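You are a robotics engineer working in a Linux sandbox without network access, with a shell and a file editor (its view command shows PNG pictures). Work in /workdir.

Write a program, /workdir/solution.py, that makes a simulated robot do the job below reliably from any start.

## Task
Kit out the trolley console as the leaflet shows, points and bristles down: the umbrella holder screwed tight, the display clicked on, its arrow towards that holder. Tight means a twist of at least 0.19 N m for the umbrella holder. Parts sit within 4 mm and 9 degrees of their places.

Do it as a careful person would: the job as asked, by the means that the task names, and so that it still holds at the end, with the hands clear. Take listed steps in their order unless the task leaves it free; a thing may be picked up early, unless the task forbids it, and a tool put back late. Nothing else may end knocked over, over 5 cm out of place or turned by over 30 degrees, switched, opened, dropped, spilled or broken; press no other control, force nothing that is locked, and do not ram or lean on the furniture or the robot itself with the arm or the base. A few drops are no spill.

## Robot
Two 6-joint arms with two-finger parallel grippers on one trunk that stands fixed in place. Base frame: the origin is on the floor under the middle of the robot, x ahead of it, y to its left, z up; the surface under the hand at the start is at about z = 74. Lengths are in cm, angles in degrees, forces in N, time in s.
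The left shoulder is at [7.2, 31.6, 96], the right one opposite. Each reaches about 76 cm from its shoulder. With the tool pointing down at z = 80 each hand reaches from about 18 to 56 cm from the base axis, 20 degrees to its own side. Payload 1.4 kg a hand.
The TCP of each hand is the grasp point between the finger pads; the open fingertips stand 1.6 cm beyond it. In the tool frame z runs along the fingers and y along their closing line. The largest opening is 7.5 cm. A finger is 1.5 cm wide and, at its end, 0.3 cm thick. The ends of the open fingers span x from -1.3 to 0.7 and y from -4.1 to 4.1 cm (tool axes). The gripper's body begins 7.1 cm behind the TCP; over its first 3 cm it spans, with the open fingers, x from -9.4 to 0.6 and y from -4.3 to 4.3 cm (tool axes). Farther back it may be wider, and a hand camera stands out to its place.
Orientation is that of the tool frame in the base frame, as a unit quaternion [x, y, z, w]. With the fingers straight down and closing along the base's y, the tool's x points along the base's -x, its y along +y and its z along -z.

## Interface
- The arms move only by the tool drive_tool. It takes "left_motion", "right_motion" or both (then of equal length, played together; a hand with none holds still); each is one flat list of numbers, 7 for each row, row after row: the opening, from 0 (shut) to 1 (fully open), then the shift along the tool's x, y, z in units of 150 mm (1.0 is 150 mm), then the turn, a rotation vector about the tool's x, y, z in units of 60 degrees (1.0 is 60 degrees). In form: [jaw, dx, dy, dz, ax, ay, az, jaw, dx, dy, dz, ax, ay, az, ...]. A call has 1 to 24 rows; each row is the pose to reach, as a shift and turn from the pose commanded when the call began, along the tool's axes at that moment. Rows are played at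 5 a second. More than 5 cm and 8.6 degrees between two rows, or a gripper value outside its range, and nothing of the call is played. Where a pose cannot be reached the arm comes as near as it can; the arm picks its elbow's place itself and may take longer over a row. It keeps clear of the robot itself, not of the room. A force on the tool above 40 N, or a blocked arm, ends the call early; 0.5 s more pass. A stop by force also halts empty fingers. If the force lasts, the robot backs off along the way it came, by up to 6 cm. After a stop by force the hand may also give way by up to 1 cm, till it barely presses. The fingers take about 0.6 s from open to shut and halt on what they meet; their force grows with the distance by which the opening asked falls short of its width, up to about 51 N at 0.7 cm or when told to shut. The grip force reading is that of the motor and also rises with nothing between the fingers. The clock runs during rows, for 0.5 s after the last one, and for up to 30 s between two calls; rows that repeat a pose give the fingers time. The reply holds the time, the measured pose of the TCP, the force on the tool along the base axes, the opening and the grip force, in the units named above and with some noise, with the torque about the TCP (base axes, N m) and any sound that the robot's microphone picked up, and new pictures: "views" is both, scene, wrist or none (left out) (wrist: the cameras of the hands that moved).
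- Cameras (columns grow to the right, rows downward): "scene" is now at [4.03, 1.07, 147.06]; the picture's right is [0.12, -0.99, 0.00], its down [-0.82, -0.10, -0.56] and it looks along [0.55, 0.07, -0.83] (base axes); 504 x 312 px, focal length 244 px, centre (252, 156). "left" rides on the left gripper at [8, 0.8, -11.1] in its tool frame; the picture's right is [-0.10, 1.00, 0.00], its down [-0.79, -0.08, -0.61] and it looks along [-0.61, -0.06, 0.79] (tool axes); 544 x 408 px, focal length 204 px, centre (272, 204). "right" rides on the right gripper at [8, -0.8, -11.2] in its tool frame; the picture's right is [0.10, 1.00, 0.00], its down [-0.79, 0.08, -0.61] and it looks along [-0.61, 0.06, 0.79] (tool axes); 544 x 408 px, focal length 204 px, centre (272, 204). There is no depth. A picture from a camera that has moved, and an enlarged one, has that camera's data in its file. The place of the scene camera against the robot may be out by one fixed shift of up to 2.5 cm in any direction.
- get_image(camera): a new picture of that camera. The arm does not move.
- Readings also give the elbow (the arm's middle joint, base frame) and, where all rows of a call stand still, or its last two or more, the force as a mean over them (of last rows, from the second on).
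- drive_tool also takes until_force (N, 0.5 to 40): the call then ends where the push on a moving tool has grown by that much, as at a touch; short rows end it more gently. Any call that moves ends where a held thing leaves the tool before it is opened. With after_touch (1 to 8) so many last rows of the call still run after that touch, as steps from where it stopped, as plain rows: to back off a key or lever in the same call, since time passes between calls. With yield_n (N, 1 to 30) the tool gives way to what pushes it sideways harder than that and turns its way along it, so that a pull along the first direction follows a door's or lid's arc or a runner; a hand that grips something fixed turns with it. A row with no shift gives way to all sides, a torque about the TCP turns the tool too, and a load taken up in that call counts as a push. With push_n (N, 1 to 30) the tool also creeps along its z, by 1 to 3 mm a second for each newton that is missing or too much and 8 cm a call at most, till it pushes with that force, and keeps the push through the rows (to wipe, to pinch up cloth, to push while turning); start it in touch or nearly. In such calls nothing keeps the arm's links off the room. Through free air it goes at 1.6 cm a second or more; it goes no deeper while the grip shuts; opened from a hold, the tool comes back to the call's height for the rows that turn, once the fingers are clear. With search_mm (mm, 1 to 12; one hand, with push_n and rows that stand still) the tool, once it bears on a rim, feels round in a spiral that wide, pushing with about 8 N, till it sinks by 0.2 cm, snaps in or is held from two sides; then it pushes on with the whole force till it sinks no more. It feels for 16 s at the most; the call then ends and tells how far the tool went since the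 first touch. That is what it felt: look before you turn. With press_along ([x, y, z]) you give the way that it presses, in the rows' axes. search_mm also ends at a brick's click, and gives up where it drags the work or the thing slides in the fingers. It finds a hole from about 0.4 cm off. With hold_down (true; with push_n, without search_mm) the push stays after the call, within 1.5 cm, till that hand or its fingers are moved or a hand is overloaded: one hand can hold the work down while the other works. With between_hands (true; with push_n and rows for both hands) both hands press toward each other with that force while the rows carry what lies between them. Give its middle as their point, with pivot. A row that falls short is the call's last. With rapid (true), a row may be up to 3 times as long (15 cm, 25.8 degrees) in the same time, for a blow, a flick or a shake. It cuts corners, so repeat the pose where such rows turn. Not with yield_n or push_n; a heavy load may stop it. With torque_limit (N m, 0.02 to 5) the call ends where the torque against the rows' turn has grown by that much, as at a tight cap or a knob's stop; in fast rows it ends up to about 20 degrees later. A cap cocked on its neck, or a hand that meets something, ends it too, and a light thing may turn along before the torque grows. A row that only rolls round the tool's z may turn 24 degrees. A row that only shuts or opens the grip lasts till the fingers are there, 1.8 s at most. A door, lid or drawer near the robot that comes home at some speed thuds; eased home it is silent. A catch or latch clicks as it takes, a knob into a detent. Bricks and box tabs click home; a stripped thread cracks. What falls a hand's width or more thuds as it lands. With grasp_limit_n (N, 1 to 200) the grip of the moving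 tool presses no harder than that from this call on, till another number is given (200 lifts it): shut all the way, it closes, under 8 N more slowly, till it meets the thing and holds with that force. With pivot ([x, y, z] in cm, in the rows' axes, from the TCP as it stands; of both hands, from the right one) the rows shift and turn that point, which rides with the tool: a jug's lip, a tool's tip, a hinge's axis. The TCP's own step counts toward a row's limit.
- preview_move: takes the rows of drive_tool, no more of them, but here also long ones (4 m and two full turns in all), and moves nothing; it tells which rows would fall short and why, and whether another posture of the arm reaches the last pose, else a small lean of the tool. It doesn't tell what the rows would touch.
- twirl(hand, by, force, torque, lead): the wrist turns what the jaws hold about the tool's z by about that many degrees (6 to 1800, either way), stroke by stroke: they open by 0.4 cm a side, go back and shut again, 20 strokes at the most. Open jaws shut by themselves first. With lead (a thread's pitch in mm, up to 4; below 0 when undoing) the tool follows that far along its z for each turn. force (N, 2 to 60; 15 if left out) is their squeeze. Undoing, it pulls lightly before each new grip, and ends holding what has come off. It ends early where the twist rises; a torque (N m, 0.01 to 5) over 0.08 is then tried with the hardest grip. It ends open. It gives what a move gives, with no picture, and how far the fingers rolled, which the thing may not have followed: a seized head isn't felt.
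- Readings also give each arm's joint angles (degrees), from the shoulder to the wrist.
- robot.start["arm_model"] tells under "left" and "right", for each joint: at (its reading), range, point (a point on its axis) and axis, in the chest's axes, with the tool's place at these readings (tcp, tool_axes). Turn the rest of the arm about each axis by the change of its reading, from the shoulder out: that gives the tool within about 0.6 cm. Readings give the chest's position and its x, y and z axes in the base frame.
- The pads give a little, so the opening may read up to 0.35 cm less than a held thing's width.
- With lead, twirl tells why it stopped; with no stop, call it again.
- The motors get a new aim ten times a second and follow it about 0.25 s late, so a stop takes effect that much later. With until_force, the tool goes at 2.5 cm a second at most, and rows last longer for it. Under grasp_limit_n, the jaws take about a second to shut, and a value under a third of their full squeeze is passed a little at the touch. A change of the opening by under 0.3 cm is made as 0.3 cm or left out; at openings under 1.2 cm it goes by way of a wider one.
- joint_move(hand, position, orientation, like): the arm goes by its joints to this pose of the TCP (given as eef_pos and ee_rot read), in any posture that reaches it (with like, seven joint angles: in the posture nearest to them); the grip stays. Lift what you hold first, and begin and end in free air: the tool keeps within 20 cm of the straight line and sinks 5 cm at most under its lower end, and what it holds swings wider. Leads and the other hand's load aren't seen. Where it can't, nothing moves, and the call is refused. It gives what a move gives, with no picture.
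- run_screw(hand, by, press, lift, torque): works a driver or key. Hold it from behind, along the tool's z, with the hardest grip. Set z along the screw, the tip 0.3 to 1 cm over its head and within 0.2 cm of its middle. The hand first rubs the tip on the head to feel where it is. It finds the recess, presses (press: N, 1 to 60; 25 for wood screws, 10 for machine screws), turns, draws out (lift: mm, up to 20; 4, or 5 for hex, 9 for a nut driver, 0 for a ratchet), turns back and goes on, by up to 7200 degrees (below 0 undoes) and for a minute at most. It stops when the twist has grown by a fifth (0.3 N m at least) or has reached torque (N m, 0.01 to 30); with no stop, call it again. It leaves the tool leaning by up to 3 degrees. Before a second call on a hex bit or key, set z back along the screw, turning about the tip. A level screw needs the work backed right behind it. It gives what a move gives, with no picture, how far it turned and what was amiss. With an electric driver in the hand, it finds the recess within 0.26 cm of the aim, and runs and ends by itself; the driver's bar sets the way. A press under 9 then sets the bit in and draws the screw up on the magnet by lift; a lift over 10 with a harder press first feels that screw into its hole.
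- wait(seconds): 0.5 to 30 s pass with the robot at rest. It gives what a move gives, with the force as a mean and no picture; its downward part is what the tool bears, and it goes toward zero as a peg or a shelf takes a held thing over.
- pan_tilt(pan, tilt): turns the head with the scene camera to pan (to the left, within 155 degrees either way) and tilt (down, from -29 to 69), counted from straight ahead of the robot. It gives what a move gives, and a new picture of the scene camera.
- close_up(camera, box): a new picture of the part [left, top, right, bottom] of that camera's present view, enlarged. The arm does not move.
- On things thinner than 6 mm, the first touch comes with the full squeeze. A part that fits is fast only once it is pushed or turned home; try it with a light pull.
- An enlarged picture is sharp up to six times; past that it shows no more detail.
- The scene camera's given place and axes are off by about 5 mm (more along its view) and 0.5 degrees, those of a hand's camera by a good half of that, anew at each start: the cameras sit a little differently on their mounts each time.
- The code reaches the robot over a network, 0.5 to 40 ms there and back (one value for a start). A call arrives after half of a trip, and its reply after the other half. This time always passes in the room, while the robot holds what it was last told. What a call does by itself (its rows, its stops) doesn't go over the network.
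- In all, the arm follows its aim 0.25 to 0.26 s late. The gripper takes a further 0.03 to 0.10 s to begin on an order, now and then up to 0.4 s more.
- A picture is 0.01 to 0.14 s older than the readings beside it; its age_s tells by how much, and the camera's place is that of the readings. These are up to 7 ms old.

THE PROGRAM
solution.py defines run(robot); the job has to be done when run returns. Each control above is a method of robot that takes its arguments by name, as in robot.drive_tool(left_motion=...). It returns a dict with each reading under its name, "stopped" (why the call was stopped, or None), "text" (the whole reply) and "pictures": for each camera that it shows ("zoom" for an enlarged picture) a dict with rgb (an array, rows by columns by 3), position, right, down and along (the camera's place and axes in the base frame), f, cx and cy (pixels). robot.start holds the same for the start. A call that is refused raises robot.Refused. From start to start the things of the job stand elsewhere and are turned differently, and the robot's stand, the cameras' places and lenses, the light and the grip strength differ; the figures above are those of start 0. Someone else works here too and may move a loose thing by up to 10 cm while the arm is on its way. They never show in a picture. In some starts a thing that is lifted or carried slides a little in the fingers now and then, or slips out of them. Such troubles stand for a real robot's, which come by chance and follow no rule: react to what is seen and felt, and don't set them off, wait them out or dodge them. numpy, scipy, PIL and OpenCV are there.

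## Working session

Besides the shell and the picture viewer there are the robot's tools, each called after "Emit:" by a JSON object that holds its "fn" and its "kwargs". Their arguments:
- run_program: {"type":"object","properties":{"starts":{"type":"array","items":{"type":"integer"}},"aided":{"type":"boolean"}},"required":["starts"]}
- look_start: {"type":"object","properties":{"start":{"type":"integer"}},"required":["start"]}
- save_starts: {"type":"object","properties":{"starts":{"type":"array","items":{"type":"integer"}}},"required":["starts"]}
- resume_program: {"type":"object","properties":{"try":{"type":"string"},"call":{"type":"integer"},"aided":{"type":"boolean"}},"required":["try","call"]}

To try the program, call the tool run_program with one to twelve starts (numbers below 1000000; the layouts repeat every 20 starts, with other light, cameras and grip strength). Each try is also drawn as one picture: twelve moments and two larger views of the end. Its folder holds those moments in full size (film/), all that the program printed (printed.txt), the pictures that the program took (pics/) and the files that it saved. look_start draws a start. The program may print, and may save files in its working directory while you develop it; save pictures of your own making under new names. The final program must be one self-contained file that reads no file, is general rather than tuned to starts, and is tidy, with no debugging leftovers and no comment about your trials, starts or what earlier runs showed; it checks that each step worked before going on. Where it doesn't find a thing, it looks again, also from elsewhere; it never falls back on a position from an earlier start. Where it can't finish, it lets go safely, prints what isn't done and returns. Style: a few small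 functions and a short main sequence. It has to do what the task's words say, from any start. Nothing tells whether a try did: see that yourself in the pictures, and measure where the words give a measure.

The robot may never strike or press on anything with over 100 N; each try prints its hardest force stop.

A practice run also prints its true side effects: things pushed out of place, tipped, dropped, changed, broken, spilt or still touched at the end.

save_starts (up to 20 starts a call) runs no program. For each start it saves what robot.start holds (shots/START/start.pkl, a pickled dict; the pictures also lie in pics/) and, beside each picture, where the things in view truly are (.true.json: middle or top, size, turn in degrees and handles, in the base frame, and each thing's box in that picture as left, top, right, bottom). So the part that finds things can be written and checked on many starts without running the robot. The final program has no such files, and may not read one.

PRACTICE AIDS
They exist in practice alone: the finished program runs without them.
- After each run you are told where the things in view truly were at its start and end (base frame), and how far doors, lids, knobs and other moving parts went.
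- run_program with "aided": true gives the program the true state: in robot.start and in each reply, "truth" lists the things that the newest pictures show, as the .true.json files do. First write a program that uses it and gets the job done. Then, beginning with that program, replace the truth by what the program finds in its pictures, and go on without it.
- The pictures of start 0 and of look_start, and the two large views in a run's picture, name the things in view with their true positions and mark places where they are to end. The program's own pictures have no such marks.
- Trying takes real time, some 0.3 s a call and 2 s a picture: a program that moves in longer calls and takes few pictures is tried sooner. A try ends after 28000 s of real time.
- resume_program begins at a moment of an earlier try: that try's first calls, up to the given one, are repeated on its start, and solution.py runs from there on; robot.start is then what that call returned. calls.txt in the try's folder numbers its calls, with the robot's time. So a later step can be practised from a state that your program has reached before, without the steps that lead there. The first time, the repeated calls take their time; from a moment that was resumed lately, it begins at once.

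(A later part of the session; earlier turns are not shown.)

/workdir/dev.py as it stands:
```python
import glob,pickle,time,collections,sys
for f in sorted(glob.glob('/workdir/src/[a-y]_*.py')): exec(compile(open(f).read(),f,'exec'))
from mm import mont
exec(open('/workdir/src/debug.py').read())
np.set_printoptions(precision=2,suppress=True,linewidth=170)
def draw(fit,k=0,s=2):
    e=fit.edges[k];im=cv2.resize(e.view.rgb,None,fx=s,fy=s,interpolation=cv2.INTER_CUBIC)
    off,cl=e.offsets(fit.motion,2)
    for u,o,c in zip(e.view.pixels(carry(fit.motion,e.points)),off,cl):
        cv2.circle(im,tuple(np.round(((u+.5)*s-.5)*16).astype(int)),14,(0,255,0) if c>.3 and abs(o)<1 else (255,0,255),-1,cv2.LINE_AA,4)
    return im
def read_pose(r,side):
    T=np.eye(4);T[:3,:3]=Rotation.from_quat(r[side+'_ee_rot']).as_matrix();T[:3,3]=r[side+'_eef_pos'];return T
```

```bash
cd /workdir && cat src/f_bench.py src/g_plan.py
```

```text
# ---------------------------------------------------------------- where things are

FLAT = np.array([1, 1, 0])


class Bench:
    """The things on the table as last seen, the arms and the cameras."""

    def __init__(self, robot):
        self.robot = robot
        self.left, self.right = self.arms = Arm(robot, "left"), Arm(robot, "right")
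        self.console = Thing("console", console_solids())
        self.gear_block, self.tee_block = Thing("gear block", block_solids()), Thing("tee block", block_solids())
        self.bases = [self.console, self.gear_block, self.tee_block]
        self.parts = make_parts(self.gear_block, self.tee_block)
        self.holder, self.display, self.card, self.finder, self.cleaner = (self.parts[k] for k in (0, 1, 5, 6, 11))
        self.overview, self.towed = None, []

    def arm_for(self, part):
        return self.left if part.block is self.tee_block else self.right

    def other(self, arm):
        return self.left if arm is self.right else self.right

    def group(self, base):
        return [base] + [part for part in self.parts if part.parent is base]

    def besides(self, things):
        known = [thing for base in self.bases if base.local is not None for thing in self.group(base)]
        known += [part for part in self.parts if part.parent not in self.bases]
        known += [thing for arm in self.arms for thing in (arm.hand, *arm.limbs)]
        return [thing for thing in known if thing not in things]

    def enlarged(self, camera, whole, point, radius):
        """A new picture of what lies within a radius of a point."""
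        depth = carry(inv(whole.camera), [point])[0, 2]
        half = whole.size * np.clip(radius * whole.f / depth / whole.size[1], 1 / 12, 1 / 2)
        middle = np.clip(whole.pixels([point])[0], half, whole.size - half)
        return self.robot.close_up(camera=camera, box=np.r_[middle - half, middle + half].tolist())["pictures"]["zoom"]

    def from_above(self, point=None, radius=17.0):
        if point is None:
            return View(self.robot.get_image(camera="scene")["pictures"]["scene"], self.overview.camera)
        return View(self.enlarged("scene", self.overview, point, radius), self.overview.camera)

    def follow(self, base, view, shift=1.0, turn=3.0):
        """Fit a base, with what stands on it, near where it was; tells how well it is seen."""
        things = self.group(base)
        fit = Fit([view], things, self.besides(things), base.pose, spread(shift * FLAT + self.height_doubt * UP, turn * UP))
        if fit.seen > 0.45:
            base.pose = fit.motion @ base.pose
        return fit.seen

    def search(self, base, view):
        """Find a base anywhere on the table."""
        found = []
        for guess in likely_poses(view, base, self.group(base), pose([0, 0, TABLE]), 1.5, 10):
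            base.pose = guess
            found.append((self.follow(base, view, 1.2, 5), base.pose))
        for _, guess in sorted(found, key=lambda f: -f[0])[:4]:
            near, sides = self.from_above(guess[:3, 3] + 3 * UP), []
            for turn in (0, 180):
                base.pose = guess @ pose(yaw=turn)
                sides.append((self.follow(base, near), base.pose))
            seen, base.pose = max(sides, key=lambda f: f[0])
            say(base.name, np.round([f[0] for f in found], 2), np.round([f[0] for f in sides], 2))  #D
            if seen > 0.55:
                return near
        raise Trouble(f"the {base.name} is not to be seen")

    def survey(self, pan, tilt):
        """Find the console and the blocks, and set the scene camera right by them."""
        picture = self.robot.pan_tilt(pan=pan, tilt=tilt)["pictures"]["scene"]
        self.overview = View(picture, given_pose(picture))
        self.height_doubt = 1.5
        views = [self.search(base, self.overview) for base in self.bases]
        lift = TABLE - np.mean([base.pose[2, 3] for base in self.bases])
        camera, self.height_doubt = shifted(self.overview.camera, lift * UP), 0.0
        for base in self.bases:
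            base.pose = upright(base.pose, TABLE)
        for _ in range(3):
            for view, base in zip(views, self.bases):
                view.camera = self.overview.camera = camera
                self.follow(base, view, 0.3, 1)
            things = self.standing()
            fit = Fit(views, things, self.besides(things), self.console.pose, spread(0.3, 0.5))
            camera = inv(fit.motion) @ camera
            say(lift, fit.seen, fit.x * [1, 1, 1, 57, 57, 57])  #D
        self.mark_bounds()

    def mark_bounds(self):
        """The table's front edge is the first line across it; the leaflet stands behind the console."""
        corners = [carry(base.pose, base.solids[0].points)[:, 0] for base in self.bases]
        self.leaflet = Thing("leaflet", [slab(6, 46, -3, 30, at=(3, 0))], pose([corners[0].max() + 2.5, self.console.pose[1, 3], TABLE], pitch=15))
        xs = np.arange(np.concatenate(corners).min() - 1, 16, -0.25)
        pixels = self.overview.pixels(np.stack(np.broadcast_arrays(xs[:, None], np.arange(-25, 25), TABLE), -1))
        lines = norm(np.median(self.overview.slopes(pixels, 1.0)[1], axis=1)) > 0.06
        self.table_edge = xs[lines.argmax()] - 0.5

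    def standing(self):
        return [thing for base in self.bases for thing in self.group(base)]

    def from_hand(self, arm, point=None, radius=6.0):
        if point is None:
            return arm.see(self.robot.get_image(camera=arm.side)["pictures"][arm.side])
        whole = View(self.robot.start["pictures"][arm.side], arm.pose @ arm.mount)
        return arm.see(self.enlarged(arm.side, whole, point, radius))

    def look(self, arm, things=None, view=None):
        """Find out where the hand truly is, from how its camera sees things that stand still."""
        things, view = things or self.standing(), view or self.from_hand(arm)
        doubt, change = arm.expect()
        view.camera = arm.pose @ arm.mount
        fit = Fit([view], things, self.besides(things + arm.limbs), arm.pose, doubt)
        keep("look", fit)  #D
        if fit.seen < 0.42:
            raise Trouble("things are not where they were")
        arm.learn(fit, doubt, change)
        view.camera = arm.pose @ arm.mount
        return view


def likely_poses(view, thing, things, lying, spacing, turn, count=6):
    """The few places and turns on the table at which the most edges of a thing are seen."""
    shifts = np.mgrid[-32:32:spacing, -56:56:spacing, 0:1].reshape(3, -1).T
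    poses, scores = [], []
    for yaw in range(0, 360, turn):
        thing.pose = pose([52, 0, 0], yaw) @ lying
        scores.append(Edges(view, things, []).score(pose(shifts), 1.5))
        poses.append(pose(shifts) @ thing.pose)
    poses, scores, best = np.concatenate(poses), np.concatenate(scores), []
    for _ in range(count):
        best.append(poses[scores.argmax()])
        scores[(norm(poses[:, :3, 3] - best[-1][:3, 3]) < 3 * spacing) & (abs(wrap(yaw_of(poses) - yaw_of(best[-1]))) < 25)] = 0
    return best


# ---------------------------------------------------------------- choosing grips and ways

PAD = pose([-0.15, 0, 0.75])
LEANS = np.array([0, 8, 15, 22, 30, 38, 46, 55, 65, -8, -15, -22, -30])
LIFT = 3.5
TRAIL = 37.0  # a block that is pulled by one end follows like a trailer of this length


def clearance(things, points, most):
    """The least distance from the things, up to `most`, for each set of points (sets x points x 3)."""
    flat = points.reshape(-1, 3)
    distance = np.full(len(flat), float(most))
    low = np.flatnonzero(flat[:, 2] < TABLE + 25)
    x, y, z = flat[low].T.copy()
    for thing in things:
        corners = carry(thing.pose, np.vstack([solid.points for solid in thing.solids]))
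        start, end = corners.min(0) - most, corners.max(0) + most
        near = low[(z < end[2]) & (x > start[0]) & (x < end[0]) & (y > start[1]) & (y < end[1])]
        own = carry(inv(thing.pose), flat[near])
        for solid in thing.solids:
            if len(near) and np.ptp(solid.points[:, 2]) > 0.1:
                distance[near] = np.minimum(distance[near], solid.distance(own, most))
    return distance.reshape(points.shape[:-1]).min(-1)


def merit(bench, arm, tools, opening, spared, lift=LIFT):
    """How well each tool pose keeps off the joints' ends and off other things; below zero it will not do."""
    slack = np.minimum(arm.angles(tools)[1], arm.angles(shifted(tools, lift * UP))[1])
    value, able = np.minimum(slack - 2, -1.0), slack > 2
    points = carry(tools[able], gripper_points(opening, 0.5))
    room = clearance([t for t in [*bench.parts, bench.leaflet] if t not in spared], points, 1.5)
    room = np.minimum(room, clearance([bench.other(arm).hand], points, 5) - 3.5)
    floor = np.minimum(clearance([b for b in bench.bases if b not in spared], points, 1), points[..., 2].min(-1) - TABLE)
    value[able] = np.where((room > 0.2) & (floor > 0), 10 + np.minimum(slack[able], 12) / 2 + 8 * np.sqrt(abs(room)), -1)
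    return value


def sight(bench, arm, tools, point, part):
    """From 0 to 1, how freely the hand's camera sees a point from each tool pose."""
    rays = np.linspace((tools @ arm.mount)[..., :3, 3], point, 50, axis=-2)
    return np.maximum(clearance([p for p in bench.parts if p is not part], rays, 1), 0)


def grips(part):
    """Tool poses in the part's frame: headings x leans."""
    return tool_pose(part.height * UP, np.array(part.headings)[:, None], LEANS) @ inv(PAD)


def seat_for(bench, part):
    """Where the part is let go: at its place, or as much higher as keeps the fingers off the deck."""
    return shifted(bench.console.pose @ part.place, max(DECK + 1.3 - part.place[2, 3] - part.height, 0) * UP)


def second_sight(bench, arm, tools, point):
    """From 0 to 1, how well the scene camera sees a point past the hand, and from another side than the hand's camera."""
    line_of_sight = unit(bench.overview.camera[:3, 3] - point)
    ray = carry(inv(tools), point + np.arange(4, 30)[:, None] * line_of_sight)
    room = np.min([solid.distance(ray.reshape(-1, 3), 3) for solid in gripper_solids(1.0)[6:8]], 0).reshape(ray.shape[:-1])
    apart = norm(np.cross(unit((tools @ arm.mount)[..., :3, 3] - point), line_of_sight))
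    return np.maximum(room.min(-1), 0) / 3 * np.minimum(apart / 0.6, 1)


def placing_merit(bench, arm, part, tools):
    mouth = carry(bench.console.pose, [[*part.place[:2, 3], DECK]])[0]
    value = merit(bench, arm, tools, part.width + 0.8, [part])
    return value + (value > 0) * (5 * sight(bench, arm, tools, mouth, part) + 3 * second_sight(bench, arm, tools, mouth))


def placing_merits(bench, arm, part):
    """For each grip, the merit of placing the part, turned in the best of the ways in which it fits."""
    value = placing_merit(bench, arm, part, seat_for(bench, part) @ grips(part))
    return np.maximum(value, value.max(0)) if len(part.spins) > 1 else value


def choose_grip(bench, arm, part):
    """The best grip that serves both where the part is and where it goes, or None."""
    taking = merit(bench, arm, part.pose @ grips(part), part.width + 1.0, [part])
    placing = placing_merits(bench, arm, part)
    value = np.where(np.minimum(taking, placing) > 0, 20 + (taking + placing) / 2 - abs(LEANS - 10) / 5, -1)
    best = np.unravel_index(value.argmax(), value.shape)
    say(part.name, "heading", part.headings[best[0]], "lean", LEANS[best[1]], "merit", value[best])  #D
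    return grips(part)[best] if value[best] > 0 else None


def route(bench, arm, goal):
    """Joint readings along a smooth way to a tool pose that keeps the hand and its load clear."""
    load = [arm.held] if arm.held else []
    points = np.vstack([gripper_points(round(arm.opening), 1.2)] + [carry(part.local, part.points) for part in load])
    things = [t for t in [*bench.bases, *bench.parts, bench.leaflet] if t not in load]
    ends, rng = np.array([arm.aim, goal]), np.random.default_rng(0)
    best = np.inf, None, None
    for width in (1, 3, 5, 8):
        out = unit((ends[:, :3, 3] - SHOULDER[arm.side]) * FLAT)
        rise = rng.uniform(0, 1, (16, 1, 1)) * 0.6 + rng.uniform(0, 0.4, (16, 2, 1))
        tilts = Rotation.from_rotvec((np.cross(out, UP) * rise * rng.uniform(0.2, 1, (16, 2, 1))).reshape(-1, 3))
        vias = shifted(ends, 24 * rise * UP + width * (rng.standard_normal((16, 2, 3)) - out / 2))
        vias[..., :3, :3] = tilts.as_matrix().reshape(16, 2, 3, 3) @ ends[:, :3, :3]
        knots = np.tile(arm.angles(ends)[0][[0, 0, 1, 1]], (16, 1, 1))
        knots[:, 1:3] = np.clip(arm.angles(vias)[0], JOINT_RANGE[:, 0] + 2, JOINT_RANGE[:, 1] - 2)
        tools = arm.frames(curve(knots, 28))[-1]
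        swept = carry(tools, points)
        room = np.minimum(clearance(things, swept, 3.5), swept[..., 2].min(-1) - TABLE)
        steps = norm(np.gradient(tools[..., :3, 3], axis=1))
        cost = (steps * (1 + (3.5 - room) ** 3)).sum(1) + 100 * np.maximum(room[0, [0, -1]].min() - room.min(1), 0)
        k = cost.argmin()
        best = min(best, (cost[k], knots[k], room[k]), key=lambda b: b[0])
        if best[2][7:-7].min() > 2.5 and best[2].min() > best[2][[0, -1]].min() - 0.2:
            break
    say("route", width, best[0], best[2][::3])  #D
    if best[2].min() < min(0.3, best[2][0] - 0.1):
        raise Trouble("there is no free way for the hand")
    return curve(best[1], 400)


def curve(knots, count):
    t = (1 - np.cos(np.linspace(0, np.pi, count))) / 2
    return np.c_[(1 - t) ** 3, 3 * t * (1 - t) ** 2, 3 * t ** 2 * (1 - t), t ** 3] @ knots


def swing(arm, goal):
    """Go straight by the joints, high above the table."""
    arm.sweep(curve(arm.angles(np.array([arm.aim, arm.aim, goal, goal]))[0], 400))


def travel(bench, arm, goal):
    arm.sweep(route(bench, arm, goal))


# ---------------------------------------------------------------- bringing the work within reach

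def ease(arm, part, poses):
    """For each pose of a part, how easily the arm reaches it there with the hand near upright."""
    options = grips(part)[::3 if part.round else 1, :6].reshape(-1, 4, 4)
    slack = arm.angles(shifted(poses, LIFT * UP)[:, None] @ options)[1].reshape(len(poses), -1, 6)
    return np.minimum(slack, 22 - LEANS[:6] / 2).max((1, 2))


def table_room(bench, base, poses, *more):
    """For each pose of a base, its distance from other things on the table and how far it keeps behind the table's edge."""
    rim = carry(poses, surface(base.solids[1:2], 1.5) * FLAT + UP)
    others = [t for t in [*bench.bases, *bench.parts, *more] if t is not base and t.parent is None]
    return clearance(others, rim, 2), rim[..., 0].min(1) - bench.table_edge


def console_path(bench):
    """Poses through which to slide the console to where both arms reach all its places."""
    start = bench.console.pose
    grid = np.mgrid[-30:7:1.5, -15:15.1:1.5, -240:241:7.5]
    x, y, yaw = grid.reshape(3, -1)
    poses = pose(start[:3, 3] + np.c_[x, y, 0 * x], yaw_of(start) + yaw)
    free = poses[:, 0, 3] > bench.table_edge + 8
    room, inside = np.full((2, len(x)), -9.0)
    room[free], inside[free] = table_room(bench, bench.console, poses[free], bench.leaflet)
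    toll = 1 + 2 * (2 - room) ** 2 + np.maximum(-inside, 0) + 1000 * ((room < -0.7) | (inside < -4))
    index = np.arange(len(x)).reshape(grid.shape[1:])
    pairs = np.hstack([[index[1:-1, 1:-1, 1:-1].ravel(), np.roll(index, np.array(way) - 1, (0, 1, 2))[1:-1, 1:-1, 1:-1].ravel()]
                       for way in np.ndindex(3, 3, 3)])
    lengths = norm(np.diff(np.c_[x, y, yaw / 6][pairs], axis=0)[0]) * toll[pairs[1]]
    here = norm(np.c_[x, y, yaw]).argmin()
    cost, before = dijkstra(csr_matrix((lengths, pairs), (len(x),) * 2), indices=here, return_predecessors=True)
    goals = np.flatnonzero((cost < 1500) & (room > 0.5) & (inside > 0) & (inside < 10))
    eases = np.array([ease(bench.arm_for(p), p, poses[goals] @ p.place) for p in bench.parts[:2] + bench.parts[5:14]])
    nodes = [goals[(eases.min(0) + eases.mean(0) + room[goals] - cost[goals] / 100).argmax()]]
    say("console goal", poses[nodes[0], :2, 3], yaw_of(poses[nodes[0]]), cost[nodes[0]], eases[:, list(goals).index(nodes[0])].round())  #D
    while nodes[-1] != here:
        nodes.append(before[nodes[-1]])
    say("room", room[nodes].min(), inside[nodes].min(), len(nodes))  #D
    return poses[nodes[::-1]]


# where the console's walls can be pinched: the place, the heading of the closing line's normal, and the wall's thickness
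PINCHES = [((0.5, 6.48), 0, 4.6), ((-10.2, 2.7), 0, 1.0), ((-10.2, -2.7), 0, 1.0)] + [((-12.96, y), 90, 1.1) for y in (-5.4, 0, 5.4)]


def choose_pinch(bench, arms, path):
    """The arm and the grip that take the console farthest along the path."""
    found = []
    for arm in arms:
        for at, heading, width in PINCHES:
            options = (tool_pose([*at, DECK - 0.4 - width / 12], [[heading], [heading + 180]], LEANS[1:7]) @ inv(PAD)).reshape(-1, 4, 4)
            able = merit(bench, arm, path @ options[:, None], width + 1.6, [bench.console], 3) > 0
            for grip, count in zip(options, np.cumprod(able, 1).sum(1)):
                found.append(((count - 1) * (2 + width) - abs(grip[2, 0] - 0.35) - abs(at[1]) / 10, arm, grip, width, count))
    return max(found, key=lambda f: f[0])[1:]


def towing_path(bench):
    """Poses through which the gear block trails after the cleaner till card and finder are easily reached."""
    block, arm, handle = bench.gear_block, bench.right, bench.cleaner.home[:3, 3] * FLAT
    pulls = np.mgrid[-24:4:2, -16:17:2, 0:1].reshape(3, -1).T
    yaw, paths = np.full(len(pulls), yaw_of(block.pose)), []
    for t in np.linspace(0, 1, 11):
        paths.append(pose(carry(block.pose, [handle]) + pulls * [t * t, t * (2 - t), 0], yaw) @ pose(-handle))
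        yaw = yaw + np.degrees((pulls * [t, 1 - t, 0] * paths[-1][:, :3, 0]).sum(1) / 5.5 / TRAIL)
    room, inside = np.array([table_room(bench, block, poses) for poses in paths[1:]]).min(0)
    value = -norm(pulls) / 3 + 10 * np.minimum(room - 1.2, 0) + np.minimum(inside, 0) + 20 * np.minimum(inside + 5, 0)
    for part in {bench.card, bench.finder} & set(bench.group(block)):
        options = grips(part)[placing_merits(bench, arm, part) > 0]
        slack = arm.angles(shifted(paths[-1] @ part.local, LIFT * UP)[:, None] @ options)[1]
        value += np.minimum(slack.max(1), 12)
    say("tow", pulls[value.argmax()], value.max(), room[value.argmax()], inside[value.argmax()])  #D
    return np.array(paths)[:, value.argmax()]


def longest_stroke(bench, arm, part):
    """Grips, turning clockwise, for the longest stroke that the arm can make round a standing part."""
    options = tool_pose(part.height * UP, np.arange(360, 0, -6)[:, None], LEANS[:4]) @ inv(PAD)
    able = merit(bench, arm, part.pose @ options, part.width + 1.0, [part]) > 0
    counts = np.cumprod([np.roll(able, -k, 0) for k in range(32)], 0).sum(0)
    first, lean = np.unravel_index((counts - LEANS[:4] / 4).argmax(), counts.shape)
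    say("stroke", counts[first, lean], LEANS[lean])  #D
    return np.roll(options[:, lean], -first, 0)[:counts[first, lean]]
```

```bash
cd /workdir && cat src/h_steps.py src/i_main.py src/exp1.py src/debug.py
```

```text
# ---------------------------------------------------------------- getting ready

def rest(bench, arm):
    """Take an arm out of the way; one that holds a part keeps it over its block."""
    goal = arm.rest_pose
    if arm.held:
        goal = shifted(arm.took_at, 3 * UP)
    if gap_between(arm.aim, goal)[0] > 2:
        travel(bench, arm, goal)


def calibrate(bench, arm):
    """Learn where the hand's camera sits, from the fingers in its picture, and how the arm's readings err."""
    inward = -1 if arm is bench.left else 1
    views = []
    for y, heading, lean in ((0, -20, 15), (15, 60, 25)):
        swing(arm, tool_pose(SHOULDER[arm.side] + [34, y * inward, 1], heading * inward, lean))
        views.append(bench.look(arm))
    for view in views:
        view.camera = arm.pose @ arm.mount
    fit = Fit(views, [arm.hand], [], view.camera, spread([0.3, 0.3, 0.55], 0.3))
    keep("fingers", fit)  #D
    arm.mount = inv(fit.motion @ arm.pose) @ view.camera
    arm.doubt[6:9, 6:9] += 0.3 * np.eye(3)
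    bench.look(arm)
    rest(bench, arm)


def refind(bench, base):
    """Look where a base stands now."""
    seen = bench.follow(base, bench.from_above(base.pose[:3, 3] + 3 * UP), 1.5, 5)
    say("  refind", base.name, seen, base.pose[:2, 3], yaw_of(base.pose))  #D
    if seen < 0.5:
        bench.search(base, bench.from_above())


def reach(bench, arm, thing, grip, opening, over):
    """Bring the open fingers down round a thing, looking on the way."""
    ground = [t for t in bench.group(thing.parent) if t is not thing] if thing.parent else bench.standing()
    arm.jaw = opening
    travel(bench, arm, shifted(thing.pose @ grip, over * UP))
    view = bench.look(arm)
    if thing in bench.parts:
        fit = Fit([view], [thing], bench.besides([thing]), thing.pose, thing.play)
        keep("waiting " + thing.name, fit)  #D
        if fit.seen < 0.3:
            raise Trouble(f"the {thing.name} is not where it was")
        thing.pose = fit.motion @ thing.pose
    arm.move(shifted(thing.pose @ grip, (over - 0.5) * UP))
    arm.move(thing.pose @ grip, speed=4)
    for _ in range(3):
        bench.look(arm, ground)
        say(" reach", step_between(thing.pose @ grip, arm.pose) * [1, 1, 1, 57, 57, 57], arm.force)  #D
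        if gap_between(arm.aim, thing.pose @ grip)[0] < 0.12:
            break
        arm.move(thing.pose @ grip)
    return ground


def drag(bench, arm, base, path, opening):
    """Grip a base and slide it through poses; the soft arm is told to go as much farther as it lags."""
    grip = inv(base.pose) @ arm.pose
    arm.open(0)
    for goal in [*path[1:], path[-1]]:
        arm.nudge(goal @ grip, speed=5)
        base.pose = upright(arm.pose @ inv(grip), TABLE)
        say(" drag", step_between(goal, arm.pose @ inv(grip)) * [1, 1, 1, 57, 57, 57], gap_between(arm.pose, arm.aim), arm.force, arm.moment, arm.opening, arm.reply["stopped"])  #D
        if gap_between(arm.pose, arm.aim)[0] > 7:
            break
    arm.move(base.pose @ grip)
    arm.open(opening)
    arm.move(shifted(arm.aim, 3 * UP))
    rest(bench, arm)
    for moved in bench.bases:
        refind(bench, moved)


def bring_console_near(bench):
    for _ in range(6):
        path = console_path(bench)
        if len(path) < 3:
            return
        arm, grip, width, count = choose_pinch(bench, bench.arms, path)
        say("pinch", arm.side, width, count, len(path))  #D
        reach(bench, arm, bench.console, grip, width + 1.8, 4)
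        drag(bench, arm, bench.console, path[:count], width + 1.5)


def tow(bench, path):
    """Slide the gear block by the cleaner that sticks in it."""
    arm, handle = bench.right, bench.cleaner
    options = shifted(grips(handle)[::2, :7].reshape(-1, 4, 4), -2 * UP)
    value = merit(bench, arm, path[::5] @ handle.local @ options[:, None], 3.0, [handle]).min(1)
    reach(bench, arm, handle, options[value.argmax()], 3.0, 5)
    drag(bench, arm, bench.gear_block, path, 3.5)


# ---------------------------------------------------------------- taking and placing

def pick(bench, arm, part):
    grip = choose_grip(bench, arm, part)
    if grip is None and part in (bench.card, bench.finder):
        path = towing_path(bench)
        tow(bench, path)
        bench.towed.append(path)
        grip = choose_grip(bench, arm, part)
    if grip is None:
        raise Trouble(f"the {part.name} is out of reach")
    ground = reach(bench, arm, part, grip, part.width + 1.0, part.length - part.height + 2.5)
    arm.open(0)
    say("gripped", arm.opening, arm.reply[arm.side + "_grasp_force"])  #D
    measure(bench, arm, part, ground)
    part.attach(arm.hand)
    arm.held = part
    arm.move(shifted(arm.aim, LIFT * UP), speed=4)
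    arm.took_at = arm.aim
    say("lifted", arm.opening, arm.force, arm.pose[:3, 3] - arm.aim[:3, 3])  #D


def measure(bench, arm, part, ground):
    """See by two cameras where the hand is and how the part sits in it: as before, or slid in the fingers."""
    close = bench.look(arm, ground, bench.from_hand(arm, carry(part.pose, [2 * UP])[0], 9))
    above = bench.from_above(part.middle, 10)
    fit = Fit([above], ground, bench.besides(ground), part.pose, spread(0.2, 0.3))
    above.camera = inv(fit.motion) @ above.camera
    still, slid = (Fit([close, above], [part], bench.besides([part]), arm.pose @ PAD, doubt)
                   for doubt in (spread(0.1, 1.5), spread([0.5, 0.15, 0.5], [2, 8, 1.5])))
    fit = slid if slid.seen > still.seen + 0.05 else still
    keep(part.name, fit, part, bench.besides([part]))  #D
    if fit is slid: say("   SLID", still.seen)  #D
    if fit.seen < 0.3:
        raise Trouble(f"the {part.name} is not in the fingers")
    part.pose = fit.motion @ part.pose
    return fit.seen


def hover(bench, arm, part, rim):
    """Bring a part over its place; gives the pose in which to let it go."""
    seats = seat_for(bench, part) @ pose(yaw=part.spins)
    value = placing_merit(bench, arm, part, seats @ inv(part.local))
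    seat = seats[value.argmax()]
    say("hover", value.max(), arm.angles(seat @ inv(part.local))[0])  #D
    travel(bench, arm, upright(seat, rim + 2.5) @ inv(part.local))
    bench.look(arm, bench.group(bench.console))
    arm.move(upright(seat, rim + 1.2) @ inv(part.local))
    measure(bench, arm, part, bench.group(bench.console))
    return seat


def insert(bench, arm, part, rim=TABLE + DECK, entry=0.8):
    """Lower a part past the rim of its place in short steps; where it bears on the rim, lift it and aim anew."""
    seat = hover(bench, arm, part, rim)
    for peck in range(12):
        aim = shifted(seat, 0.06 * np.sqrt(max(peck - 1, 0)) * np.array([np.cos(2.4 * peck), np.sin(2.4 * peck), 0]))
        arm.move(upright(aim, rim + 0.35) @ inv(part.local), speed=3)
        measure(bench, arm, part, bench.group(bench.console))
        for height in np.linspace(0.25, -entry, 4):
            arm.move(upright(aim, rim + height) @ inv(part.local), speed=0.8)
            say(" step", peck, step_between(upright(seat, rim), part.pose) * [1, 1, 1, 57, 57, 57], arm.pose[2, 3] - arm.aim[2, 3], arm.force)  #D
            if arm.force[2] > 4:
                break
        else:
            return aim
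    raise Trouble(f"the {part.name} does not go in")


def release(bench, arm, part):
    arm.open(part.width + 0.9)
    arm.held, part.parent, part.local = None, bench.console, part.place
    arm.move(shifted(arm.aim, min(part.length - part.height + 2, LIFT) * UP), speed=5)
    ground = [t for t in bench.group(bench.console) if t is not part]
    close = bench.look(arm, ground, bench.from_hand(arm, part.middle, 10))
    fit = Fit([close, bench.from_above(part.middle, 10)], [part], bench.besides([part]), part.pose, spread([0.1, 0.1, 0.5], 3))
    keep("seated " + part.name, fit)  #D
    part.pose = fit.motion @ part.pose


TIGHT = 0.45  # N m as read, which includes the wrist's own friction


def wind_up(arm, part):
    """Turn the gripped holder on by single degrees; tells whether it stands a firm twist."""
    for _ in range(12):
        arm.drive([part.pose @ pose(yaw=-1.2) @ inv(part.pose) @ arm.aim])
        say("  wind", yaw_of(arm.aim), yaw_of(arm.pose), arm.moment)  #D
        if arm.moment[2] > TIGHT:
            return True
    return False


def screw(bench, arm, part):
    """Turn the holder down its stud, stroke by stroke, while the other hand holds the console."""
    helper, pinch, width, _ = choose_pinch(bench, [bench.other(arm)], bench.console.pose[None])
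    reach(bench, helper, bench.console, pinch, width + 1.8, 4)
    helper.open(0)
    stroke = longest_stroke(bench, arm, part)
    reach(bench, arm, part, stroke[0], part.width + 1.2, LIFT)
    way = part.pose @ stroke
    for _ in range(600 // len(way)):
        arm.open(0)
        tight = arm.drive(shifted(way, -0.2 * UP), torque_limit=0.3) and wind_up(arm, part)
        say(" turn", arm.stopped, step_between(arm.aim, arm.pose) * [1, 1, 1, 57, 57, 57], arm.force, arm.moment)  #D
        if tight:
            checkpoint(bench, "tight")  #D
            break
        arm.open(part.width + 1.2)
        arm.drive(way[abs(wrap(yaw_of(way) - yaw_of(arm.aim))).argmin()::-1])
    arm.move(arm.pose)
    helper.open(width + 1.5)
    helper.move(shifted(helper.aim, 3 * UP))
    rest(bench, helper)


def click(bench, arm, part):
    insert(bench, arm, part, TABLE + DECK + 0.55, 0.1)
    checkpoint(bench, "on clip")  #D
    for k in range(10):
        arm.move(shifted(arm.aim, -0.25 * UP))
        say(" press", step_between(bench.console.pose @ part.place, part.pose) * [1, 1, 1, 57, 57, 57], arm.pose[2, 3] - arm.aim[2, 3], arm.force, arm.moment)  #D
        if arm.force[2] > 33 or "heard" in arm.reply:
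            break
    arm.move(arm.pose)


def put(bench, part):
    arm = bench.arm_for(part)
    rest(bench, bench.other(arm))
    if arm.held is None:
        pick(bench, arm, part)
    refind(bench, bench.console)
    if part is bench.holder:
        insert(bench, arm, part, TABLE + DECK + 1.25, 0.6)
        release(bench, arm, part)
        screw(bench, arm, part)
    elif part is bench.display:
        click(bench, arm, part)
    else:
        seat = insert(bench, arm, part)
        arm.move(shifted(seat, 0.15 * UP) @ inv(part.local), speed=2, until_force=8)
        say(" down", step_between(seat, part.pose) * [1, 1, 1, 57, 57, 57], arm.force, arm.stopped)  #D
    release(bench, arm, part)


# ---------------------------------------------------------------- the job

def get_ready(bench):
    for arm in bench.arms:
        swing(arm, arm.rest_pose)
    bench.survey(0, 56)
    for arm in bench.arms:
        calibrate(bench, arm)


def recover(bench):
    """After a mishap: take the hands out of the way and look where everything is."""
    for arm in bench.arms:
        if not arm.held:
            arm.open(arm.opening + 1.0)
        arm.move(shifted(arm.pose, 2 * UP))
    for arm in bench.arms:
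        rest(bench, arm)
    for base in bench.bases:
        refind(bench, base)


def persist(bench, task, *things):
    """Do a step; after a mishap, look round and try it again."""
    for attempt in range(4):
        try:
            if attempt:
                recover(bench)
            return task(bench, *things)
        except (Trouble, bench.robot.Refused) as trouble:
            print("Trouble:", trouble)
            snapshot(bench)  #D
    raise Trouble("a step keeps failing")
@guarded
def run(robot):
    if 'STATE' in globals(): b=restored(robot,STATE)
    else:
        b=Bench(robot)
        persist(b,get_ready)
        persist(b,bring_console_near)
    for p in b.parts:
        if p.parent is b.console: continue
        checkpoint(b,p.name)
        try: persist(b,put,p)
        except Trouble:
            print('FAILED',p.name);a=b.arm_for(p);a.open(5);a.held=None;p.parent=None;p.local=pose([0,0,0])
        while p is b.finder and b.towed:
            path=b.towed.pop();persist(b,tow,b,) if 0 else persist(b,tow,np.array([b.gear_block.pose,*path[-2::-1]]))
    for o in b.arms: rest(b,o)
    verdict(b)

import pickle, time, traceback
np.set_printoptions(precision=2,suppress=True,linewidth=200)
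def say(*a): print(*[f'{x:.2f}' if isinstance(x,(float,np.floating)) else np.array(x) if isinstance(x,tuple) else x for x in a])
KEPT=[];COUNT=[0]
def overlay(fit,k):
    e=fit.edges[k];im=cv2.resize(e.view.rgb,None,fx=2,fy=2,interpolation=cv2.INTER_CUBIC)
    off,cl=e.offsets(fit.motion,2)
    for u,o,c in zip(e.view.pixels(carry(fit.motion,e.points)),off,cl):
        cv2.circle(im,tuple(np.round(((np.clip(u,-99,9999)+.5)*2-.5)*16).astype(int).tolist()),18,(0,255,0) if c>.3 and abs(o)<1 else (255,0,255),-1,cv2.LINE_AA,4)
    return im
def keep(name,fit,part=None,others=None):
    COUNT[0]+=1
    say(f'  [{COUNT[0]}]',name,fit.seen,fit.count,fit.x*[1,1,1,57,57,57])
    for k in range(len(fit.edges)): cv2.imwrite(f'f{COUNT[0]:04d}_{k}.jpg',overlay(fit,k)[...,::-1],[cv2.IMWRITE_JPEG_QUALITY,75])
    if part is not None:
        KEPT.append(dict(n=COUNT[0],name=name,pose=fit.motion@part.pose,frame=fit.frame,others=[(t.name,t.pose,len(t.solids) and float(t.solids[3 if t.name=='hand' else 0].points[:,1].min()),float(t.solids[0].points[:,2].max())) for t in others],
            views=[(cv2.imencode('.jpg',e.view.rgb,[cv2.IMWRITE_JPEG_QUALITY,97,cv2.IMWRITE_JPEG_SAMPLING_FACTOR,cv2.IMWRITE_JPEG_SAMPLING_FACTOR_444])[1],e.view.f,e.view.centre,e.view.camera) for e in fit.edges]))
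class Counted:
    def __init__(s,robot): s.r=robot;s.n=0;s.start=robot.start;s.Refused=robot.Refused;s.pics=0
    def __getattr__(s,name):
        def call(**k):
            s.n+=1;r=getattr(s.r,name)(**k);s.pics+=len(r.get('pictures') or ())
            t=[l for l in r['text'].split('\n') if l.strip() and 'joints allow' not in l and not l.startswith(('left_','right_','chest','head','clock'))]
            if t and name not in ('get_image','close_up','pan_tilt'): say('   TEXT',s.n,' | '.join(t)[:400])
            return r
        return call
ARM='jaw errors doubt command seen_at given_mount mount read opening'.split()
def checkpoint(b,label):
    things=b.bases+b.parts+[a.hand for a in b.arms]
    st=dict(arms=[{k:getattr(a,k) for k in ARM} for a in b.arms],things=[(t.local,t.parent and things.index(t.parent),{k:v for k,v in vars(t).items() if k in ('done','origin')}) for t in things],
       over=(b.overview.f,b.overview.centre,b.overview.camera,b.overview.rgb.shape),edge=b.table_edge,leaflet=b.leaflet.pose,n=b.robot.n,count=COUNT[0])
    pickle.dump(st,open(f'cp{b.robot.n}.pkl','wb'));say('=====',label,'call',b.robot.n,'clock',max(a.reply['clock'] for a in b.arms))
def restored(robot,st):
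    pic=dict(rgb=np.zeros((408,544,3),'u1'),f=204.,cx=272,cy=204,position=[0,0,0],right=[1,0,0],down=[0,1,0],along=[0,0,1])
    robot.n=st['n'];COUNT[0]=st['count'];robot.start=dict(robot.wait(seconds=.5),pictures=dict(left=pic,right=pic))
    b=Bench(robot);things=b.bases+b.parts+[a.hand for a in b.arms]
    for t,(T,p,d) in zip(things,st['things']): t.local=T;t.parent=None if p is None else things[p];vars(t).update(d)
    for a,d in zip(b.arms,st['arms']):
        vars(a).update(d);a.take(robot.start);a.held=next((p for p in b.parts if p.parent is a.hand),None)
    f,c,C,shape=st['over'];b.overview=View(dict(rgb=np.zeros(shape,'u1'),f=f,cx=c[0]+.5,cy=c[1]+.5),C);b.height_doubt=0
    b.mark_bounds();b.table_edge=st['edge'];b.leaflet.pose=st['leaflet']
    return b
def guarded(fn):
    def run(robot):
        t=time.time();robot=Counted(robot)
        try: fn(robot)
        except Exception: print(traceback.format_exc())
        pickle.dump(KEPT,open('kept.pkl','wb'));say('real',time.time()-t,'cpu',time.process_time(),'pics',robot.pics);print(' '*3000)
    return run

def snapshot(b):
    r=b.robot.close_up(camera='scene',box=[90,70,414,270]);cv2.imwrite(f's{COUNT[0]:04d}.jpg',r['pictures']['zoom']['rgb'][...,::-1])
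    ours=[p.middle for p in b.parts if p.parent is None or p.parent.local is not None]+[t.pose[:3,3]+[0,0,h] for t,h in zip(b.bases,(2.4,1.2,1.2)) if t.local is not None]
    for t in r.get('truth') or ():
        if 'centre' in t and ours and max(t['size'])<30 and 'leaf' not in t['name'] and norm(np.array(ours)-t['centre']).min()>1.8: say('   TRUTH',t['name'],t['centre'],t['yaw'],t['tilt'])
def verdict(b):
    r=b.robot.get_image(camera='scene');T=r.get('truth')
    b.from_above(b.console.pose[:3,3]+4*UP,13)
    if not T: return
    c=next(t for t in T if t['name']=='trolley console');C=pose([*c['centre'][:2],74],yaw_of(b.console.pose)+wrap(c['yaw']-yaw_of(b.console.pose))*.5);o=[]
    for p in b.parts:
        w=carry(C@p.place,[p.length/2*UP])[0];t=min((t for t in T if 'centre' in t),key=lambda t:norm(w-t['centre']));d=norm(w-t['centre'])
        o.append(f'{10*d:.0f}' if d<.35 and (t['tilt']<8 or 'ball' in p.name) else f'<{p.name} {d:.1f} {t["tilt"]}>')
    say('VERDICT',*o)
```

```bash
cd /workdir && ls runs | tail -20; cat lg sm pt; ls runs/019_start21 | grep -v '^f[0-9]' | head -50; cat off.py; cat mm.py
```

```text
008_start14
009_start13
010_start17
011_start17
012_start17
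013_start11
013_start15
014_start11
015_start17
016_start17
017_start17
018_start17
019_start20
019_start21
019_start23
019_start25
019_start26
019_start31
019_start32
019_start35
#!/bin/bash
# lg START [run]: compact log
d=$(ls -d /workdir/runs/${2:-*}_start$1 /workdir/runs/${2:-*}_start$1_* 2>/dev/null | sort | tail -1); sed 's/  */ /g; s/\b0\././g; s/\[ /[/g; s/ \]/]/g' $d/printed.txt | cut -c1-${W:-330}
#!/bin/bash
# sm RUN: troubles per start
for d in /workdir/runs/$1_*; do echo "## $(basename $d)"; awk '/^=====/{p=$2" "$3" "$4} /^ *\[[0-9]+\]/{n=$1} /Trouble|FAILED|TRUTH|VERDICT|^real|Error|resync|SLID|done/||(/TEXT/&&!/torque grew|snap/){print substr(p,1,14), n, substr($0,1,'${W:-130}')}' $d/printed.txt | sed 's/  */ /g' | head -${N:-16}; done
#!/bin/bash
# pt START "part name" [run]: log of one part
./lg $1 "$3" | awk -v p="$2" '/^=====/&&!/tight|on clip/{on=index($0,p)} on' | grep -v -E "${X:-route|\] look}" | cut -c1-${W:-130} | head -${N:-30}
calls.txt
cp142.pkl
cp151.pkl
cp180.pkl
cp190.pkl
cp224.pkl
cp251.pkl
cp299.pkl
cp356.pkl
cp415.pkl
cp444.pkl
cp473.pkl
cp509.pkl
cp51.pkl
cp536.pkl
cp569.pkl
cp599.pkl
cp639.pkl
cp724.pkl
cp751.pkl
cp780.pkl
cp816.pkl
film
film.png
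kept.pkl
pics
printed.txt
solution.py
from dev import *
class Fake:
    def __init__(s,st):
        s.d={'clock':0,'stopped':None}
        for side,a in zip(('left','right'),st['arms']):
            s.d.update({side+'_force':[0,0,0],side+'_moment':[0,0,0],side+'_gripper_width':a['opening'],side+'_eef_pos':a['read'][:3,3],side+'_ee_rot':Rotation.from_matrix(a['read'][:3,:3]).as_quat()})
    def wait(s,seconds): return s.d
def bench_at(f):
    st=pickle.load(open(f,'rb'));return restored(Fake(st),st)
import sys, numpy as np
from PIL import Image
def mont(files,out,cols=3,scale=1):
    ims=[Image.open(f).convert('RGB') if isinstance(f,str) else Image.fromarray(f) for f in files]
    ims=[i.resize((int(i.width*scale),int(i.height*scale)),Image.LANCZOS) for i in ims]
    w=max(i.width for i in ims);h=max(i.height for i in ims)
    rows=(len(ims)+cols-1)//cols
    M=Image.new('RGB',(w*min(cols,len(ims)),h*rows))
    for k,i in enumerate(ims): M.paste(i,((k%cols)*w,(k//cols)*h))
    M.save(out)
if __name__=='__main__':
    mont(sys.argv[4:],sys.argv[1],int(sys.argv[2]),float(sys.argv[3]))
```

View /workdir/start0/pics/000_scene.png

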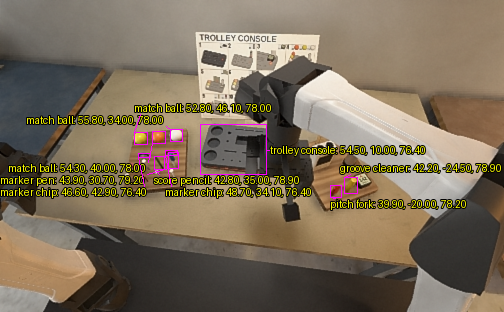

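```bash
cd /workdir && ls; ls *.png | head -80
```

```text
build.py
dev.py
fits.pkl
goals.pkl
kept.py
layouts.pkl
lg
mm.py
mont.py
o1.txt
o2.txt
off.py
pics
pt
refine.py
runs
selfc.pkl
shots
sm
solution.py
src
start0
t1.py
t10.py
t11.py
t12.py
t13.py
t14.py
t15.py
t16.py
t17.py
t18.py
t19.py
t2.py
t20.py
t21.py
t22.py
t3.py
t4.py
t5.py
t6.py
t7.py
t8.py
t9.pyls: cannot access '*.png': No such file or directory
```

```bash
cd /workdir && for s in 21 23 26; do echo "#### $s"; N=40 W=150 ./pt $s "short tee 1"; done
```

```text
#### 21
===== short tee 1 call 599 clock 807.20
short tee 1 heading 90 lean 8 merit 45.94
 [199] waiting short tee 1 .87 22 [-. . -. -.24 -.19 .]
 reach [-.1 -.19 .06 .22 -.16 .34] [-.6 .7 1.4]
 reach [-.1 -.2 .06 .19 -.18 .36] [.7 .7 .7]
gripped .97 56.90
 [203] short tee 1 .76 61 [.03 -.08 -.07 -.99 -.35 .05]
 SLID .69
lifted .97 [. .3 -.7] [.08 -.14 -.17]
 refind console .77 [40.54 -2.6] -89.95
hover 26.87 [-54.66 63.31 47.11 61.69 3.26 22.26]
 [206] short tee 1 .80 81 [.01 -.06 -.07 -1. .4 .06]
 SLID .74
 [208] short tee 1 .84 80 [.01 -.01 .01 -.32 .1 .04]
 step 0 [.18 .01 .35 .32 .13 -.3] .10 [2.9 -4.3 .5]
 step 0 [.15 .05 .14 .32 .12 -.21] .24 [1.8 -4.1 -.4]
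 step 0 [.06 -.03 -.18 .25 .22 -.29] .27 [3.8 -4.6 1.8]
 step 0 [.07 . -.33 .41 .19 -.29] .47 [4.3 -4.9 4.1]
 [210] short tee 1 .83 79 [-.01 -.01 .01 -.16 .03 .03]
 step 1 [.05 .05 .61 .36 .06 -.23] .36 [4.7 -6.3 -.9]
 step 1 [.1 -.07 .1 .1 .03 -.33] .20 [2.5 -3.2 .5]
 step 1 [.11 -.04 -.14 .19 .09 -.33] .31 [1.6 -2.8 .8]
 step 1 [.08 .02 -.4 .22 .25 -.31] .40 [2.7 -3.4 3.5]
 TEXT 635 stopped in row 2 (left hand): the force on the tool changed by as much as was asked; the commanded pose now lies on the row's line, as far a
 down [.03 -.04 2.3 .22 .24 -.22] [-7.6 8.6 -1.8] stopped in row 2 (left hand): the force on the tool changed by as much as was asked; the commanded p
 [212] seated short tee 1 .40 54 [.01 . -.1 .52 .33 -.02]
#### 23
===== short tee 1 call 666 clock 872.40
short tee 1 heading 0 lean 30 merit 43.51
 [190] waiting short tee 1 .91 19 [-. . . -.02 -.12 -.]
 reach [-.31 .11 -.17 .12 .23 .35] [-.8 -.7 .7]
gripped .96 54.20
 [193] short tee 1 .81 44 [.01 .04 . .3 .06 -.13]
lifted .96 [-.7 .2 -1.8] [-.01 -.17 -.01]
 refind console .67 [49.12 -6.29] -93.93
hover 28.40 [-53.19 64.44 47.29 44.65 -15.95 -29.14]
 [196] short tee 1 .85 83 [. .08 -.06 .87 1.37 -.22]
 SLID .79
 [198] short tee 1 .86 83 [.02 .01 .01 .13 .1 -.03]
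 step 0 [-.17 -.13 .22 .02 .56 -.49] -.02 [2.3 -3.2 -.4]
 step 0 [-.1 -.19 .06 -.05 .29 -.53] .16 [1.2 -1.4 .3]
 step 0 [-.14 -.15 -.28 .06 .31 -.5] .17 [1.4 -3.3 2.7]
 step 0 [-.15 -.13 -.35 .04 .42 -.5] .45 [.5 .7 4.4]
 [200] short tee 1 .84 83 [.01 . . .04 -. .02]
 step 1 [-.17 -.08 .19 .15 .42 -.49] -.06 [1.9 -3.4 .3]
 step 1 [-.08 -.17 .03 .04 .18 -.41] .13 [-2.4 2.9 .3]
 step 1 [-.09 -.11 -.27 .13 .3 -.38] .18 [2.4 -2.4 1.8]
 step 1 [-.16 -.1 -.47 .13 .3 -.38] .33 [-3. 3.6 4.3]
 [202] short tee 1 .84 83 [.01 .01 . .04 .02 .02]
 step 2 [-.03 -.17 .31 .03 .24 -.45] .07 [6.6 -9.3 -.4]
 step 2 [-.12 -.17 -.04 .11 .37 -.43] .06 [1.8 -1.6 .8]
 step 2 [-.13 -.15 -.31 .13 .52 -.16] .14 [-7.1 10.3 1.]
 step 2 [-.15 -.06 -.47 .26 .43 -.13] .33 [-4.1 4.7 3.1]
 TEXT 708 stopped in row 4 (left hand): the force on the tool changed by as much as was asked; the commanded pose now lies on the row's line, as far a
 down [.09 -.02 2.1 .32 -.15 -.01] [-4.5 8. -2.3] stopped in row 4 (left hand): the force on the tool changed by as much as was asked; the commanded p
 [204] seated short tee 1 .51 40 [.01 -. .09 .17 .62 -.03]
#### 26
===== short tee 1 call 629 clock 880.70
short tee 1 heading 90 lean 15 merit 44.63
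 [189] waiting short tee 1 .89 26 [-. -. -. .09 -.12 .]
 reach [-.11 -.09 -.19 .24 -.07 .14] [-.6 .4 1.9]
gripped .99 57.90
 [192] short tee 1 .89 60 [.01 -.05 -.02 -.53 .18 .13]
lifted .99 [.5 .1 -.5] [-.08 -.12 -.]
 refind console .73 [41.84 -4.35] -87.43
hover 25.85 [-53.56 59.47 53.96 53.27 6.34 19.22]
 [195] short tee 1 .87 89 [.01 -.02 -. -.21 .35 .03]
 [197] short tee 1 .88 90 [-.01 -.01 . -.18 .05 .03]
 step 0 [.06 .05 .52 .21 .25 .07] .26 [1.6 -2.4 1.1]
 step 0 [.05 .03 .22 .18 .11 -.05] .31 [-3.7 3.6 .1]
 step 0 [.05 .09 -.12 .12 .18 .06] .33 [-2. 3.2 -.8]
 step 0 [. .12 -.29 .21 .25 .07] .50 [.6 -2.9 4.3]
 [199] short tee 1 .86 92 [-.01 . . -.05 .08 .]
 step 1 [-.01 .06 .37 .13 .12 .08] .12 [-1. 1.5 -1.7]
 step 1 [.08 .06 .12 .14 .12 .08] .22 [2.9 -4.4 .5]
 step 1 [.06 -.08 -.23 -.03 .17 -.01] .22 [3.8 -5.5 2.4]
 step 1 [.06 -.03 -.34 -.02 .15 .08] .46 [-3.1 4.5 3.6]
 TEXT 664 stopped in row 3 (left hand): the force on the tool changed by as much as was asked; the commanded pose now lies on the row's line, as far a
 down [.11 .01 2.22 -.02 .15 .08] [-5.7 6.6 -3.9] stopped in row 3 (left hand): the force on the tool changed by as much as was asked; the commanded p
 [201] seated short tee 1 .43 62 [.01 -. -. .03 .35 .02]
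```

```bash
cd /workdir && for s in 21 35; do for p in "short tee 2" "long tee 1" "long tee 2"; do  N=40 W=110 X="route|\] look|reach|refind|waiting|lifted" ./pt $s "$p"; done; done; N=40 W=110 X="route|\] look|reach|refind|waiting|lifted" ./pt 35 "short tee 1"
```

```text
===== short tee 2 call 639 clock 853.30
short tee 2 heading 75 lean 8 merit 46.43
gripped .95 57.00
 [217] short tee 2 .91 58 [.02 -. .02 .11 -.01 -.03]
hover 27.82 [-54.27 54.15 64.2 55.5 5.34 52.64]
 [220] short tee 2 .87 77 [.02 -.04 .01 .26 .18 -.02]
 [222] short tee 2 .89 77 [-.01 -.01 .01 -.05 -.13 .02]
 step 0 [.11 .1 .33 .12 -.13 -.14] .07 [1.2 -1. .9]
 step 0 [.05 .11 .03 .21 -.07 -.06] .13 [-.6 . .1]
 step 0 [.04 -. -.34 .14 .02 .03] .11 [-3.4 4.2 .2]
 step 0 [.04 .01 -.42 .14 .02 .03] .38 [.7 -.2 5.3]
 [224] short tee 2 .86 79 [-.02 -. .01 -.01 -.07 .01]
 step 1 [.01 .04 .12 .11 -.09 .01] -.13 [.4 .6 -2.]
 step 1 [-.03 .16 .03 .2 -.02 .02] .13 [-1.6 2.3 .4]
 step 1 [.03 .11 -.31 .2 -.01 -.14] .14 [-.5 -.8 .6]
 step 1 [.05 .05 -.43 .11 -.08 .01] .37 [1.5 -2.9 4.1]
 [226] short tee 2 .89 78 [-. -. . -.1 .21 .03]
 step 2 [-.09 .12 .31 .05 .17 -.08] .06 [-.7 .8 .1]
 step 2 [.01 .21 .06 .07 -.24 -.1] .16 [-2.8 2.5 -.5]
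 step 2 [.04 .08 -.31 -.09 -.23 .05] .14 [-2.3 1.8 -.3]
 step 2 [.09 .08 -.54 -.07 -.06 -.1] .26 [2.6 -3.1 5.4]
 [228] short tee 2 .87 78 [-. . . .01 .03 .02]
 step 3 [.03 -.01 .05 -.2 -.1 .] -.20 [.6 -.7 -2.3]
 step 3 [-.09 .09 .05 -.01 .03 .02] .15 [.5 -.6 .9]
 step 3 [-.01 .01 -.29 -.1 -.04 .01] .16 [.5 -.4 .9]
 step 3 [.01 -. -.53 .05 -.06 .01] .27 [2.4 -3.7 4.5]
 [230] short tee 2 .89 80 [-. . . .08 .04 .01]
 step 4 [.12 .02 .22 -.12 -.36 -.07] -.03 [-2.3 2.4 -.8]
 step 4 [.08 .1 .11 -.03 -.3 -.06] .21 [-.2 1. .9]
 step 4 [.12 .04 -.29 -.12 -.36 -.07] .16 [-1.5 2.8 -.2]
 step 4 [.11 .05 -.62 -. -.14 -.05] .18 [3.3 -3.8 5.3]
 [232] short tee 2 .89 78 [-. -.01 -. -.09 .12 .02]
 step 5 [-.04 .09 .22 .06 -.21 .11] -.03 [5.3 -7.4 -.5]
 step 5 [-.07 .13 -.01 .24 -.08 .12] .09 [.6 . .7]
 step 5 [-.07 .1 -.28 .24 -.08 .12] .17 [4.7 -5.6 2.6]
 step 5 [.02 .05 -.49 -.01 -.12 .11] .31 [-3.1 3.4 4.1]
 [234] short tee 2 .87 77 [-.01 -. .01 . -.16 .02]
 step 6 [.01 .02 -.14 .3 -. .01] -.39 [2.6 -3.4 -3.4]
 step 6 [.02 -. -.18 .3 -. .01] -.08 [3.6 -3.5 1.5]
 step 6 [.06 -. -.34 .3 -. .01] .11 [3.4 -3.9 2.8]
===== long tee 1 call 724 clock 930.40
long tee 1 heading 0 lean 8 merit 48.07
gripped .95 57.20
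 [245] long tee 1 .71 80 [-. -.06 -.01 -.09 -.09 .01]
hover 30.85 [-51.5 47.41 73.5 51.63 5.05 40.1]
 [248] long tee 1 .78 97 [.01 -.02 -.03 -.73 .57 .14]
 [250] long tee 1 .79 101 [-.01 -.01 -.02 -.18 .16 .06]
 step 0 [.02 -.16 .18 -. .12 -.] -.07 [2.6 -3.7 .4]
 step 0 [.08 -.06 -.07 .23 -.12 .02] .03 [.4 -.8 1.5]
 step 0 [-.03 -.09 -.49 .06 .04 .17] -.04 [1.7 -1.5 -.1]
 step 0 [.07 -.04 -.76 .23 -.13 .1] .04 [.1 -.1 .4]
 down [.05 -.05 .21 .23 -.13 .1] [.2 -.4 .3] False
 [252] seated long tee 1 .80 62 [-.02 -.02 .15 .51 -.7 .]
===== long tee 2 call 751 clock 956.40
long tee 2 heading 0 lean 8 merit 47.14
gripped .95 56.80
 [257] long tee 2 .71 83 [-.01 -.06 -.01 -.1 -.22 .02]
hover 29.02 [-45.43 40.59 85.24 54.48 -8.02 -103.86]
 [260] long tee 2 .76 96 [-.02 .01 -.02 -.49 .31 .12]
 [262] long tee 2 .78 97 [-.01 -.02 -.01 -.37 .21 .11]
 step 0 [-.15 .19 .12 .39 .46 -.29] -.13 [2.3 -2.4 -.5]
 step 0 [-.21 .1 -.15 .09 .64 -.31] -.05 [-.1 -.2 1.4]
 step 0 [-.15 .06 -.51 .19 .58 -.3] -.06 [3.9 -4. -.7]
 step 0 [-.14 .12 -.88 .18 .58 -.15] -.08 [-3.5 4.4 1.2]
 down [-.2 .08 .13 .22 .42 -.15] [-.2 .9 1.7] False
 [264] seated long tee 2 .73 68 [.01 -. .18 .34 .22 -.06]
```

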